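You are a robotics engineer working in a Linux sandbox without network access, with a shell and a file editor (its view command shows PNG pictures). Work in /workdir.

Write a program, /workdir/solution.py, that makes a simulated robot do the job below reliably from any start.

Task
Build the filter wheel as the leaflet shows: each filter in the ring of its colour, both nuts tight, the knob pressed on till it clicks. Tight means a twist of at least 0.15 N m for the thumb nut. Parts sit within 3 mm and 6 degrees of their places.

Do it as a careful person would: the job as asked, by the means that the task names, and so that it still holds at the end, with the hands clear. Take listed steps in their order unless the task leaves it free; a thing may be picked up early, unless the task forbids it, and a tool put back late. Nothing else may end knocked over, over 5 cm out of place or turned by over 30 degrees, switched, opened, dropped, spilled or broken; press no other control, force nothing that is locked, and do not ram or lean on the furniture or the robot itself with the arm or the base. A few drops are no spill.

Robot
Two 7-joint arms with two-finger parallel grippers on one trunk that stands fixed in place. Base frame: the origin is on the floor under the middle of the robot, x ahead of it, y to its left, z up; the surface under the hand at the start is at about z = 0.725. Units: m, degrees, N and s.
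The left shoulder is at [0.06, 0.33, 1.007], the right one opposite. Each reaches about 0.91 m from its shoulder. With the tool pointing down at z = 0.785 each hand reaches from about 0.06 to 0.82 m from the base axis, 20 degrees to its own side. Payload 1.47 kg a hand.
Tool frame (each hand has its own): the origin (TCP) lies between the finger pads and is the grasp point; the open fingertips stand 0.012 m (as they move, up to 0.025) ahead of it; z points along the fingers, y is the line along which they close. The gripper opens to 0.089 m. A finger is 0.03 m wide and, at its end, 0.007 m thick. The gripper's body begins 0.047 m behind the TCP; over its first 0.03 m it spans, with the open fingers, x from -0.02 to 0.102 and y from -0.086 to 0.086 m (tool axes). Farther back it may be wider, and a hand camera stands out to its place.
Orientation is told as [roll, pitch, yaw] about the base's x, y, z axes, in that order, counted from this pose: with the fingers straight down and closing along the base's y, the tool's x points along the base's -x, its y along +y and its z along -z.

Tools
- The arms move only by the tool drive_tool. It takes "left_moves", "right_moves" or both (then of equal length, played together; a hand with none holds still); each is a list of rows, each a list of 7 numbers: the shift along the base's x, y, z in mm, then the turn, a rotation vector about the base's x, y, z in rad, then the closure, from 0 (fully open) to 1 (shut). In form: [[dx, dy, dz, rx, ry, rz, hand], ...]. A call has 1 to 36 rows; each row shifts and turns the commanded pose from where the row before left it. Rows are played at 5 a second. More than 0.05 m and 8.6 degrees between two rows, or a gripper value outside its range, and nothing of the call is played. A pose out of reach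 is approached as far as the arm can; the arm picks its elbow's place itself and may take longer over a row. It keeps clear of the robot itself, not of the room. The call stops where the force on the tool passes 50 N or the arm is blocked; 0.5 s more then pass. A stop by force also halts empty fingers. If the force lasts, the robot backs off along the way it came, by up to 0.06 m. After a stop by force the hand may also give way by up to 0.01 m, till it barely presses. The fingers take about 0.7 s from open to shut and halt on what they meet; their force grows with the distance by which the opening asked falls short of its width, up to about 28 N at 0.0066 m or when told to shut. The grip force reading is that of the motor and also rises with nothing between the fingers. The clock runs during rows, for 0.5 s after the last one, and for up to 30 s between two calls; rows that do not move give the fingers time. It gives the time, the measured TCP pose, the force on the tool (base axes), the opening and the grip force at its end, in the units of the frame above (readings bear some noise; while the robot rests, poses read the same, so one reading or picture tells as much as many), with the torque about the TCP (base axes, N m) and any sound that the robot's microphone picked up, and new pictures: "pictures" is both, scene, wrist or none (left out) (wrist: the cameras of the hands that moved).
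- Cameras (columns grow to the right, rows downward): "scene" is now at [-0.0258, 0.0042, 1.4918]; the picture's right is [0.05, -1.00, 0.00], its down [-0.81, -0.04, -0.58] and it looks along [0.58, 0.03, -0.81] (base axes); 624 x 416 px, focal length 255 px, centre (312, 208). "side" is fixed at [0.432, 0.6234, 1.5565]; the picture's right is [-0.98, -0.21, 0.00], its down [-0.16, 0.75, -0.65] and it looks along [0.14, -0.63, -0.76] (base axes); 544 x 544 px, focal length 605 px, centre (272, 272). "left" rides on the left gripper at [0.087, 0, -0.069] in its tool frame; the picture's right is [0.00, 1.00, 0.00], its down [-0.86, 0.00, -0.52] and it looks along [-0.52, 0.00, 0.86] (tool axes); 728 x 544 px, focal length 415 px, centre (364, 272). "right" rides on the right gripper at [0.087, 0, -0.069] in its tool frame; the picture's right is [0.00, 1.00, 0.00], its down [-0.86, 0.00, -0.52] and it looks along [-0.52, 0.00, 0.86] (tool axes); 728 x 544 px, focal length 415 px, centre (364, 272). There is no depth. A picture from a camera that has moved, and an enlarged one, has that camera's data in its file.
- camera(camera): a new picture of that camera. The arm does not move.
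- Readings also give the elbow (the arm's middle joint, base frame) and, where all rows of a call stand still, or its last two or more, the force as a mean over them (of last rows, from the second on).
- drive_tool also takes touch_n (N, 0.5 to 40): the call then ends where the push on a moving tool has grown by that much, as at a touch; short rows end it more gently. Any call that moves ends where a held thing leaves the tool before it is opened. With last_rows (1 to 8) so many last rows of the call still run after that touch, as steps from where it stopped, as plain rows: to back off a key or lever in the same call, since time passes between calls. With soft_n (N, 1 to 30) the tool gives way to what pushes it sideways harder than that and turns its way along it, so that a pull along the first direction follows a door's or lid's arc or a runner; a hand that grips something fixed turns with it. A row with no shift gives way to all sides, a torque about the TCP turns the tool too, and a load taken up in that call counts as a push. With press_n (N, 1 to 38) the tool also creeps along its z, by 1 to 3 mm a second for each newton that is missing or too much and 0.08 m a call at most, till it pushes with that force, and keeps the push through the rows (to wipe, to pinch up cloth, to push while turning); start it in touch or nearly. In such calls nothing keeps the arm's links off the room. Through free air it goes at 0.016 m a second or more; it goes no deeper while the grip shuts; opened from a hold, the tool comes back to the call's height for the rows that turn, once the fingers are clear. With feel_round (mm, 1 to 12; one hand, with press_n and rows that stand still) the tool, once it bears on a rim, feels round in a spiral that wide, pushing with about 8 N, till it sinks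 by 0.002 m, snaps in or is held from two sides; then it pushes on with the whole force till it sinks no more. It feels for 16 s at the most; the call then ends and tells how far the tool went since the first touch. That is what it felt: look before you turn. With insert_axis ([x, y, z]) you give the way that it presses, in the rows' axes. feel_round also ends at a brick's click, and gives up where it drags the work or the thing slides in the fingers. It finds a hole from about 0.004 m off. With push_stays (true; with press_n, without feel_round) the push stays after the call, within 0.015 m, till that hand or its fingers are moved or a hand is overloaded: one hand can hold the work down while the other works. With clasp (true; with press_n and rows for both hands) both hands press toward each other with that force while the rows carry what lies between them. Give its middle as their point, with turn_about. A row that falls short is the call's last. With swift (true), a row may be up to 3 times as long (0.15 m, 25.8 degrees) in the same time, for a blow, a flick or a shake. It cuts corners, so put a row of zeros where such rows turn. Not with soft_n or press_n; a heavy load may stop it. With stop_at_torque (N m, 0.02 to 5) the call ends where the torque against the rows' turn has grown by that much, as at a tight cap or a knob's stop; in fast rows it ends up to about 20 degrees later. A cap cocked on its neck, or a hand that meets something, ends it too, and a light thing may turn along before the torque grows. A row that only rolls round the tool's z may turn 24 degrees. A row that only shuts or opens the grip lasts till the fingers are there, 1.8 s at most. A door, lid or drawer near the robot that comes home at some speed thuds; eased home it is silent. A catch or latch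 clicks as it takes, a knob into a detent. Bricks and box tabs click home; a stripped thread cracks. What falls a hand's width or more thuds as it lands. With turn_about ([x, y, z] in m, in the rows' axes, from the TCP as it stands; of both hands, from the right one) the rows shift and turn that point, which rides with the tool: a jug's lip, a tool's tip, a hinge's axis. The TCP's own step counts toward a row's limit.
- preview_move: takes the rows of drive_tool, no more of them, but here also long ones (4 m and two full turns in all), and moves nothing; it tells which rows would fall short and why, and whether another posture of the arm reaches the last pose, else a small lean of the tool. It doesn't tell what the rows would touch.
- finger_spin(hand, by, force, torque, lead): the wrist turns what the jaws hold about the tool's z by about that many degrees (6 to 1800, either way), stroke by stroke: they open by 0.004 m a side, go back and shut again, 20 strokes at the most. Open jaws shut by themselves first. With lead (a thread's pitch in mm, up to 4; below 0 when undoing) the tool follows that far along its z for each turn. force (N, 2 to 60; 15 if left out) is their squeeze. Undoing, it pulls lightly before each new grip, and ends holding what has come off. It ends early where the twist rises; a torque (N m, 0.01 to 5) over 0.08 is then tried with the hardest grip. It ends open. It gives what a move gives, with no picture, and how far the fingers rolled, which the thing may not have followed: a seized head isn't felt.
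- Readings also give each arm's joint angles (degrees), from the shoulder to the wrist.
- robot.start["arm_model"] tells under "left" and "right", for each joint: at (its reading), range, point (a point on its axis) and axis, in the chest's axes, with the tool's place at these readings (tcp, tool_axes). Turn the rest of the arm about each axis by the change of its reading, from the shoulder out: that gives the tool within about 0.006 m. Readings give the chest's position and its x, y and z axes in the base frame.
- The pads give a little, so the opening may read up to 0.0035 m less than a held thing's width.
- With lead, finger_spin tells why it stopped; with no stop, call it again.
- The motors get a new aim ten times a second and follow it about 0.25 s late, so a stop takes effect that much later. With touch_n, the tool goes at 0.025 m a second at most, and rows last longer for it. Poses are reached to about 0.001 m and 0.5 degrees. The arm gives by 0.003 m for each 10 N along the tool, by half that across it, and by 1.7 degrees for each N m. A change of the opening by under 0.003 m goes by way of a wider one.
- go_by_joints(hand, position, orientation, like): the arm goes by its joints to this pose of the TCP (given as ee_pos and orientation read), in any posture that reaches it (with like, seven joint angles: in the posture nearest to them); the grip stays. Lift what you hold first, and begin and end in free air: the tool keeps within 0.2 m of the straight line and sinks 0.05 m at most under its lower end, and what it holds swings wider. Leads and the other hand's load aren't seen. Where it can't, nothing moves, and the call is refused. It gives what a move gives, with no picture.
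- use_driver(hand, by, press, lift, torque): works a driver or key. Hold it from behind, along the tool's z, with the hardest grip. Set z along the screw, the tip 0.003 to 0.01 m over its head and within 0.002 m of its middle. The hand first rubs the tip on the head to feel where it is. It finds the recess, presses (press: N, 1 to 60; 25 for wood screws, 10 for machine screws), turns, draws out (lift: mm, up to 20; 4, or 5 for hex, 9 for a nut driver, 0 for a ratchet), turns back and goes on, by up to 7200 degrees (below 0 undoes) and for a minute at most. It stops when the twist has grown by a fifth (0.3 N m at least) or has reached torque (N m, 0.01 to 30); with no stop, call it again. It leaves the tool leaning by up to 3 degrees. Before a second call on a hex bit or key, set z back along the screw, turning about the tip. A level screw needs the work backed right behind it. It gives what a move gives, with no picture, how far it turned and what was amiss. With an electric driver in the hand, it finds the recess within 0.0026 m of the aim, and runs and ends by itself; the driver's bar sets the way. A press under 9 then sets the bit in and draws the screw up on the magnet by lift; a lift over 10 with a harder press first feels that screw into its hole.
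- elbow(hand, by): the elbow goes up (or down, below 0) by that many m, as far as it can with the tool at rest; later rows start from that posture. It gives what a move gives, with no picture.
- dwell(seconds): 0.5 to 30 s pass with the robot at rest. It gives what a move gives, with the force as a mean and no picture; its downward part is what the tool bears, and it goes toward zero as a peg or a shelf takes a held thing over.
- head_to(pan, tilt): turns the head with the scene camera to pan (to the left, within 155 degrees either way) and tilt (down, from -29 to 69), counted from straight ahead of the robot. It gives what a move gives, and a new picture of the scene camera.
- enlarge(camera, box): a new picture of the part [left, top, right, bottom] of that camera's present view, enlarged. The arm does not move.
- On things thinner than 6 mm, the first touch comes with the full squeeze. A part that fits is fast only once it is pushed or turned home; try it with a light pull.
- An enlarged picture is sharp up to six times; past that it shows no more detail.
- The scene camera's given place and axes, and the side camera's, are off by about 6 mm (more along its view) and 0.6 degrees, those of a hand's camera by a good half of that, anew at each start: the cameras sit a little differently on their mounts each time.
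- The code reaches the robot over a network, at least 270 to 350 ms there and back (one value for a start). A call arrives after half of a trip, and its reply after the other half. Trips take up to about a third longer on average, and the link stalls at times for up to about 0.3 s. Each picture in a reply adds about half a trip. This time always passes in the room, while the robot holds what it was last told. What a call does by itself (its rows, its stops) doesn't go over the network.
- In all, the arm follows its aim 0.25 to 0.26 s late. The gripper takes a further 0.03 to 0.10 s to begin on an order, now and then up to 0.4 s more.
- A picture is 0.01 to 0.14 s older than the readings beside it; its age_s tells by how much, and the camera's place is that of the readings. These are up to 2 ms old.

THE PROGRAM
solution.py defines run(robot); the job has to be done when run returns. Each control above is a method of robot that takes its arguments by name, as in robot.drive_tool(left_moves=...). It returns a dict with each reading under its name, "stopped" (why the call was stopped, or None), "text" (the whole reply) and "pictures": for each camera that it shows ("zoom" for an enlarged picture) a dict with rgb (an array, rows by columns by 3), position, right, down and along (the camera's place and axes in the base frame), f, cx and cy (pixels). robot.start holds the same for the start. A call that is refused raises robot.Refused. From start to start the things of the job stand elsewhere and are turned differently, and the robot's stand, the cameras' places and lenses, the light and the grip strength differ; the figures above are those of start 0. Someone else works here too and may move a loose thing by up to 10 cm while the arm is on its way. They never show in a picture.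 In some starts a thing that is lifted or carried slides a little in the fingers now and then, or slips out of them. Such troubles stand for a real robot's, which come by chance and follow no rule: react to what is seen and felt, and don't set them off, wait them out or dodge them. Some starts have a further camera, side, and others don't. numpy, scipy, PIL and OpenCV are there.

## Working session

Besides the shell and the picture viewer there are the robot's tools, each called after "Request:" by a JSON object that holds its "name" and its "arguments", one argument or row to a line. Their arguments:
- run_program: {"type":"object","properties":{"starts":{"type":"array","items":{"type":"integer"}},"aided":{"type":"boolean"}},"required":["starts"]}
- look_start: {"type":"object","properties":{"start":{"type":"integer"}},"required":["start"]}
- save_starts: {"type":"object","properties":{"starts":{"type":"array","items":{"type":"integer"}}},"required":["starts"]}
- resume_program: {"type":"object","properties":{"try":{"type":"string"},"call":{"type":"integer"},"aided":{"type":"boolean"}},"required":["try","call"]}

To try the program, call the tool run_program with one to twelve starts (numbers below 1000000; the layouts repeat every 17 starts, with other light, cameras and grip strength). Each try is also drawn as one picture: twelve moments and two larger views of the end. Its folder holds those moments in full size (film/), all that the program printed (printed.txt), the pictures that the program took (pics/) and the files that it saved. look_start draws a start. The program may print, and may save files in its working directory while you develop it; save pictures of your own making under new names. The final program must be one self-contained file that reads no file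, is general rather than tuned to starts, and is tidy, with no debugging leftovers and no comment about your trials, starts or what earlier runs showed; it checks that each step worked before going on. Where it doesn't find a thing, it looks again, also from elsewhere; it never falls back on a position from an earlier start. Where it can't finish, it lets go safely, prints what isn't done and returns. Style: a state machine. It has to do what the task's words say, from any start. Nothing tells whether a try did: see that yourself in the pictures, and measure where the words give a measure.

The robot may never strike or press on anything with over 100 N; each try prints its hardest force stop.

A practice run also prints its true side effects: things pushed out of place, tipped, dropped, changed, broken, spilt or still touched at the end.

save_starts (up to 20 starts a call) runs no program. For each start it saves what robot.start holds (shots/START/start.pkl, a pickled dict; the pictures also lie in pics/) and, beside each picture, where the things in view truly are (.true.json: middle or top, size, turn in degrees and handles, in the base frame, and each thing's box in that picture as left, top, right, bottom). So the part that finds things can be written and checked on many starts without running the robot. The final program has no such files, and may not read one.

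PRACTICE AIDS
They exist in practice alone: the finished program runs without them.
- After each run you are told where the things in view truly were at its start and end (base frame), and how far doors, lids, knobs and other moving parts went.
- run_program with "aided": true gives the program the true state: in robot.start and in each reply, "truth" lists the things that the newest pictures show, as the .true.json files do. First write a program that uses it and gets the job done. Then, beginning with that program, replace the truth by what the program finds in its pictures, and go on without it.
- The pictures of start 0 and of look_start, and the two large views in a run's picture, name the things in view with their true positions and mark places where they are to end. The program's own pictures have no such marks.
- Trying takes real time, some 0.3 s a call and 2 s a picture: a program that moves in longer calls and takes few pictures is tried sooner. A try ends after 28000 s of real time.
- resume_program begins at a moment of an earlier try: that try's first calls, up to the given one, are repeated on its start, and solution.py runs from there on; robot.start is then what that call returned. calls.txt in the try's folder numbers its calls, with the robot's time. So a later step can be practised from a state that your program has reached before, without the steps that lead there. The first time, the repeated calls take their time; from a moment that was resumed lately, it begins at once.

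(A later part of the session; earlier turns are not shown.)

View /workdir/runs/036_start641/film.png

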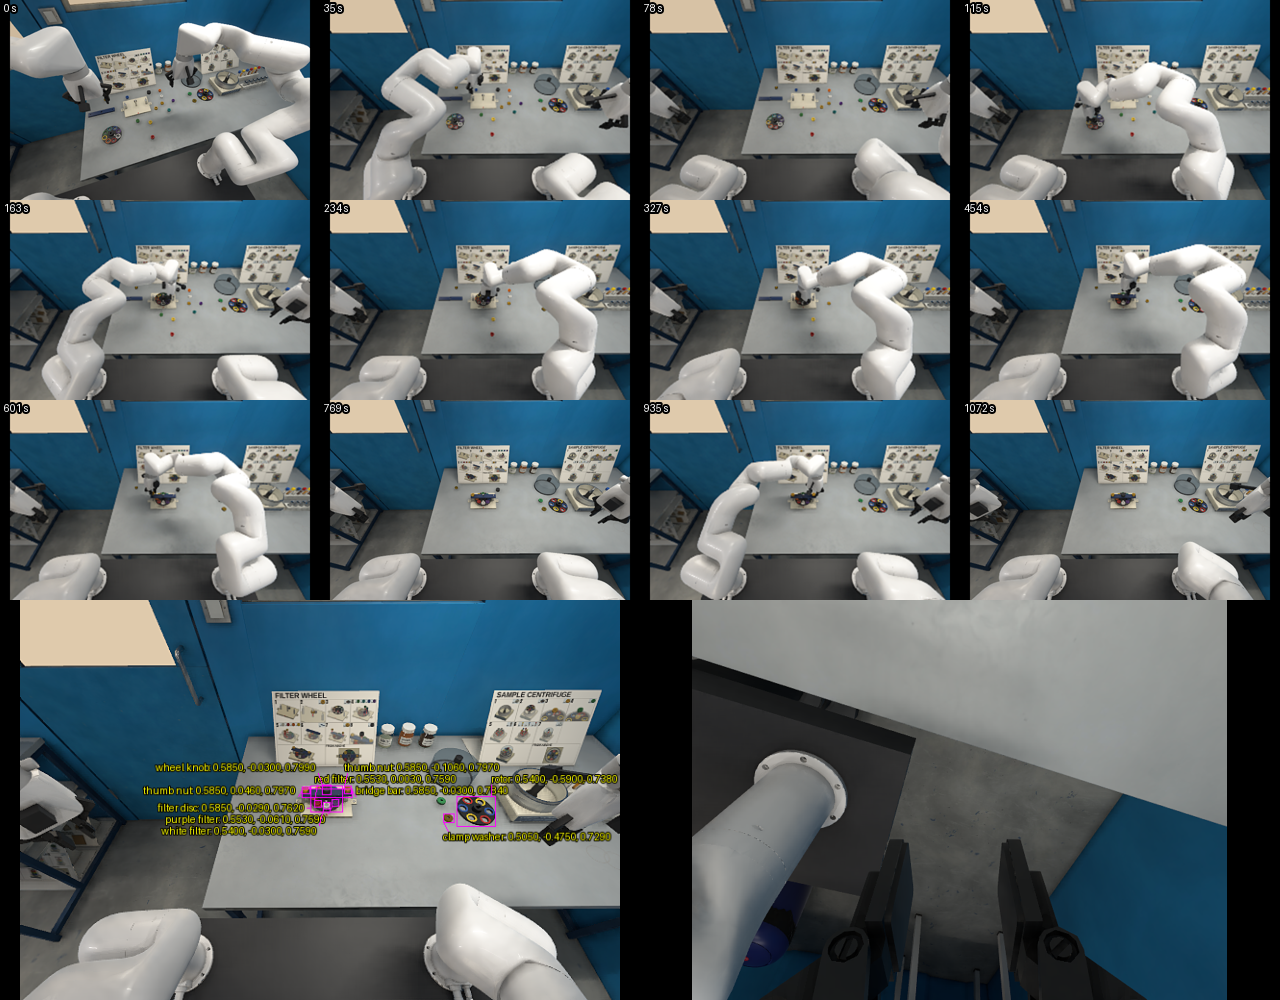

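```bash
cd /workdir && md5sum solution.py runs/035_start51/solution.py runs/036_start641/solution.py; for p in "left the tool" "has slid" "not where it was" "is built"; do echo "$p: $(cat runs/03[56]_*/printed.txt | grep -c "$p") in $(grep -l "$p" runs/03[56]_*/printed.txt | wc -l) tries"; done; grep -nEi 'note\(|dump|# DEV|open\(|truth|pickle|sleep' solution.py; grep -n 'print(' solution.py
```

```text
b1a17c922e60fa777e18b24729cd965f  solution.py
b1a17c922e60fa777e18b24729cd965f  runs/035_start51/solution.py
b1a17c922e60fa777e18b24729cd965f  runs/036_start641/solution.py
left the tool: 11 in 7 tries
has slid: 10 in 6 tries
not where it was: 3 in 3 tries
is built: 12 in 12 tries
1446:                print(f"{state.name.lower()}: {trouble}")
1454:        print(f"Not done: {', '.join(left)}." if left else "The filter wheel is built.")
```

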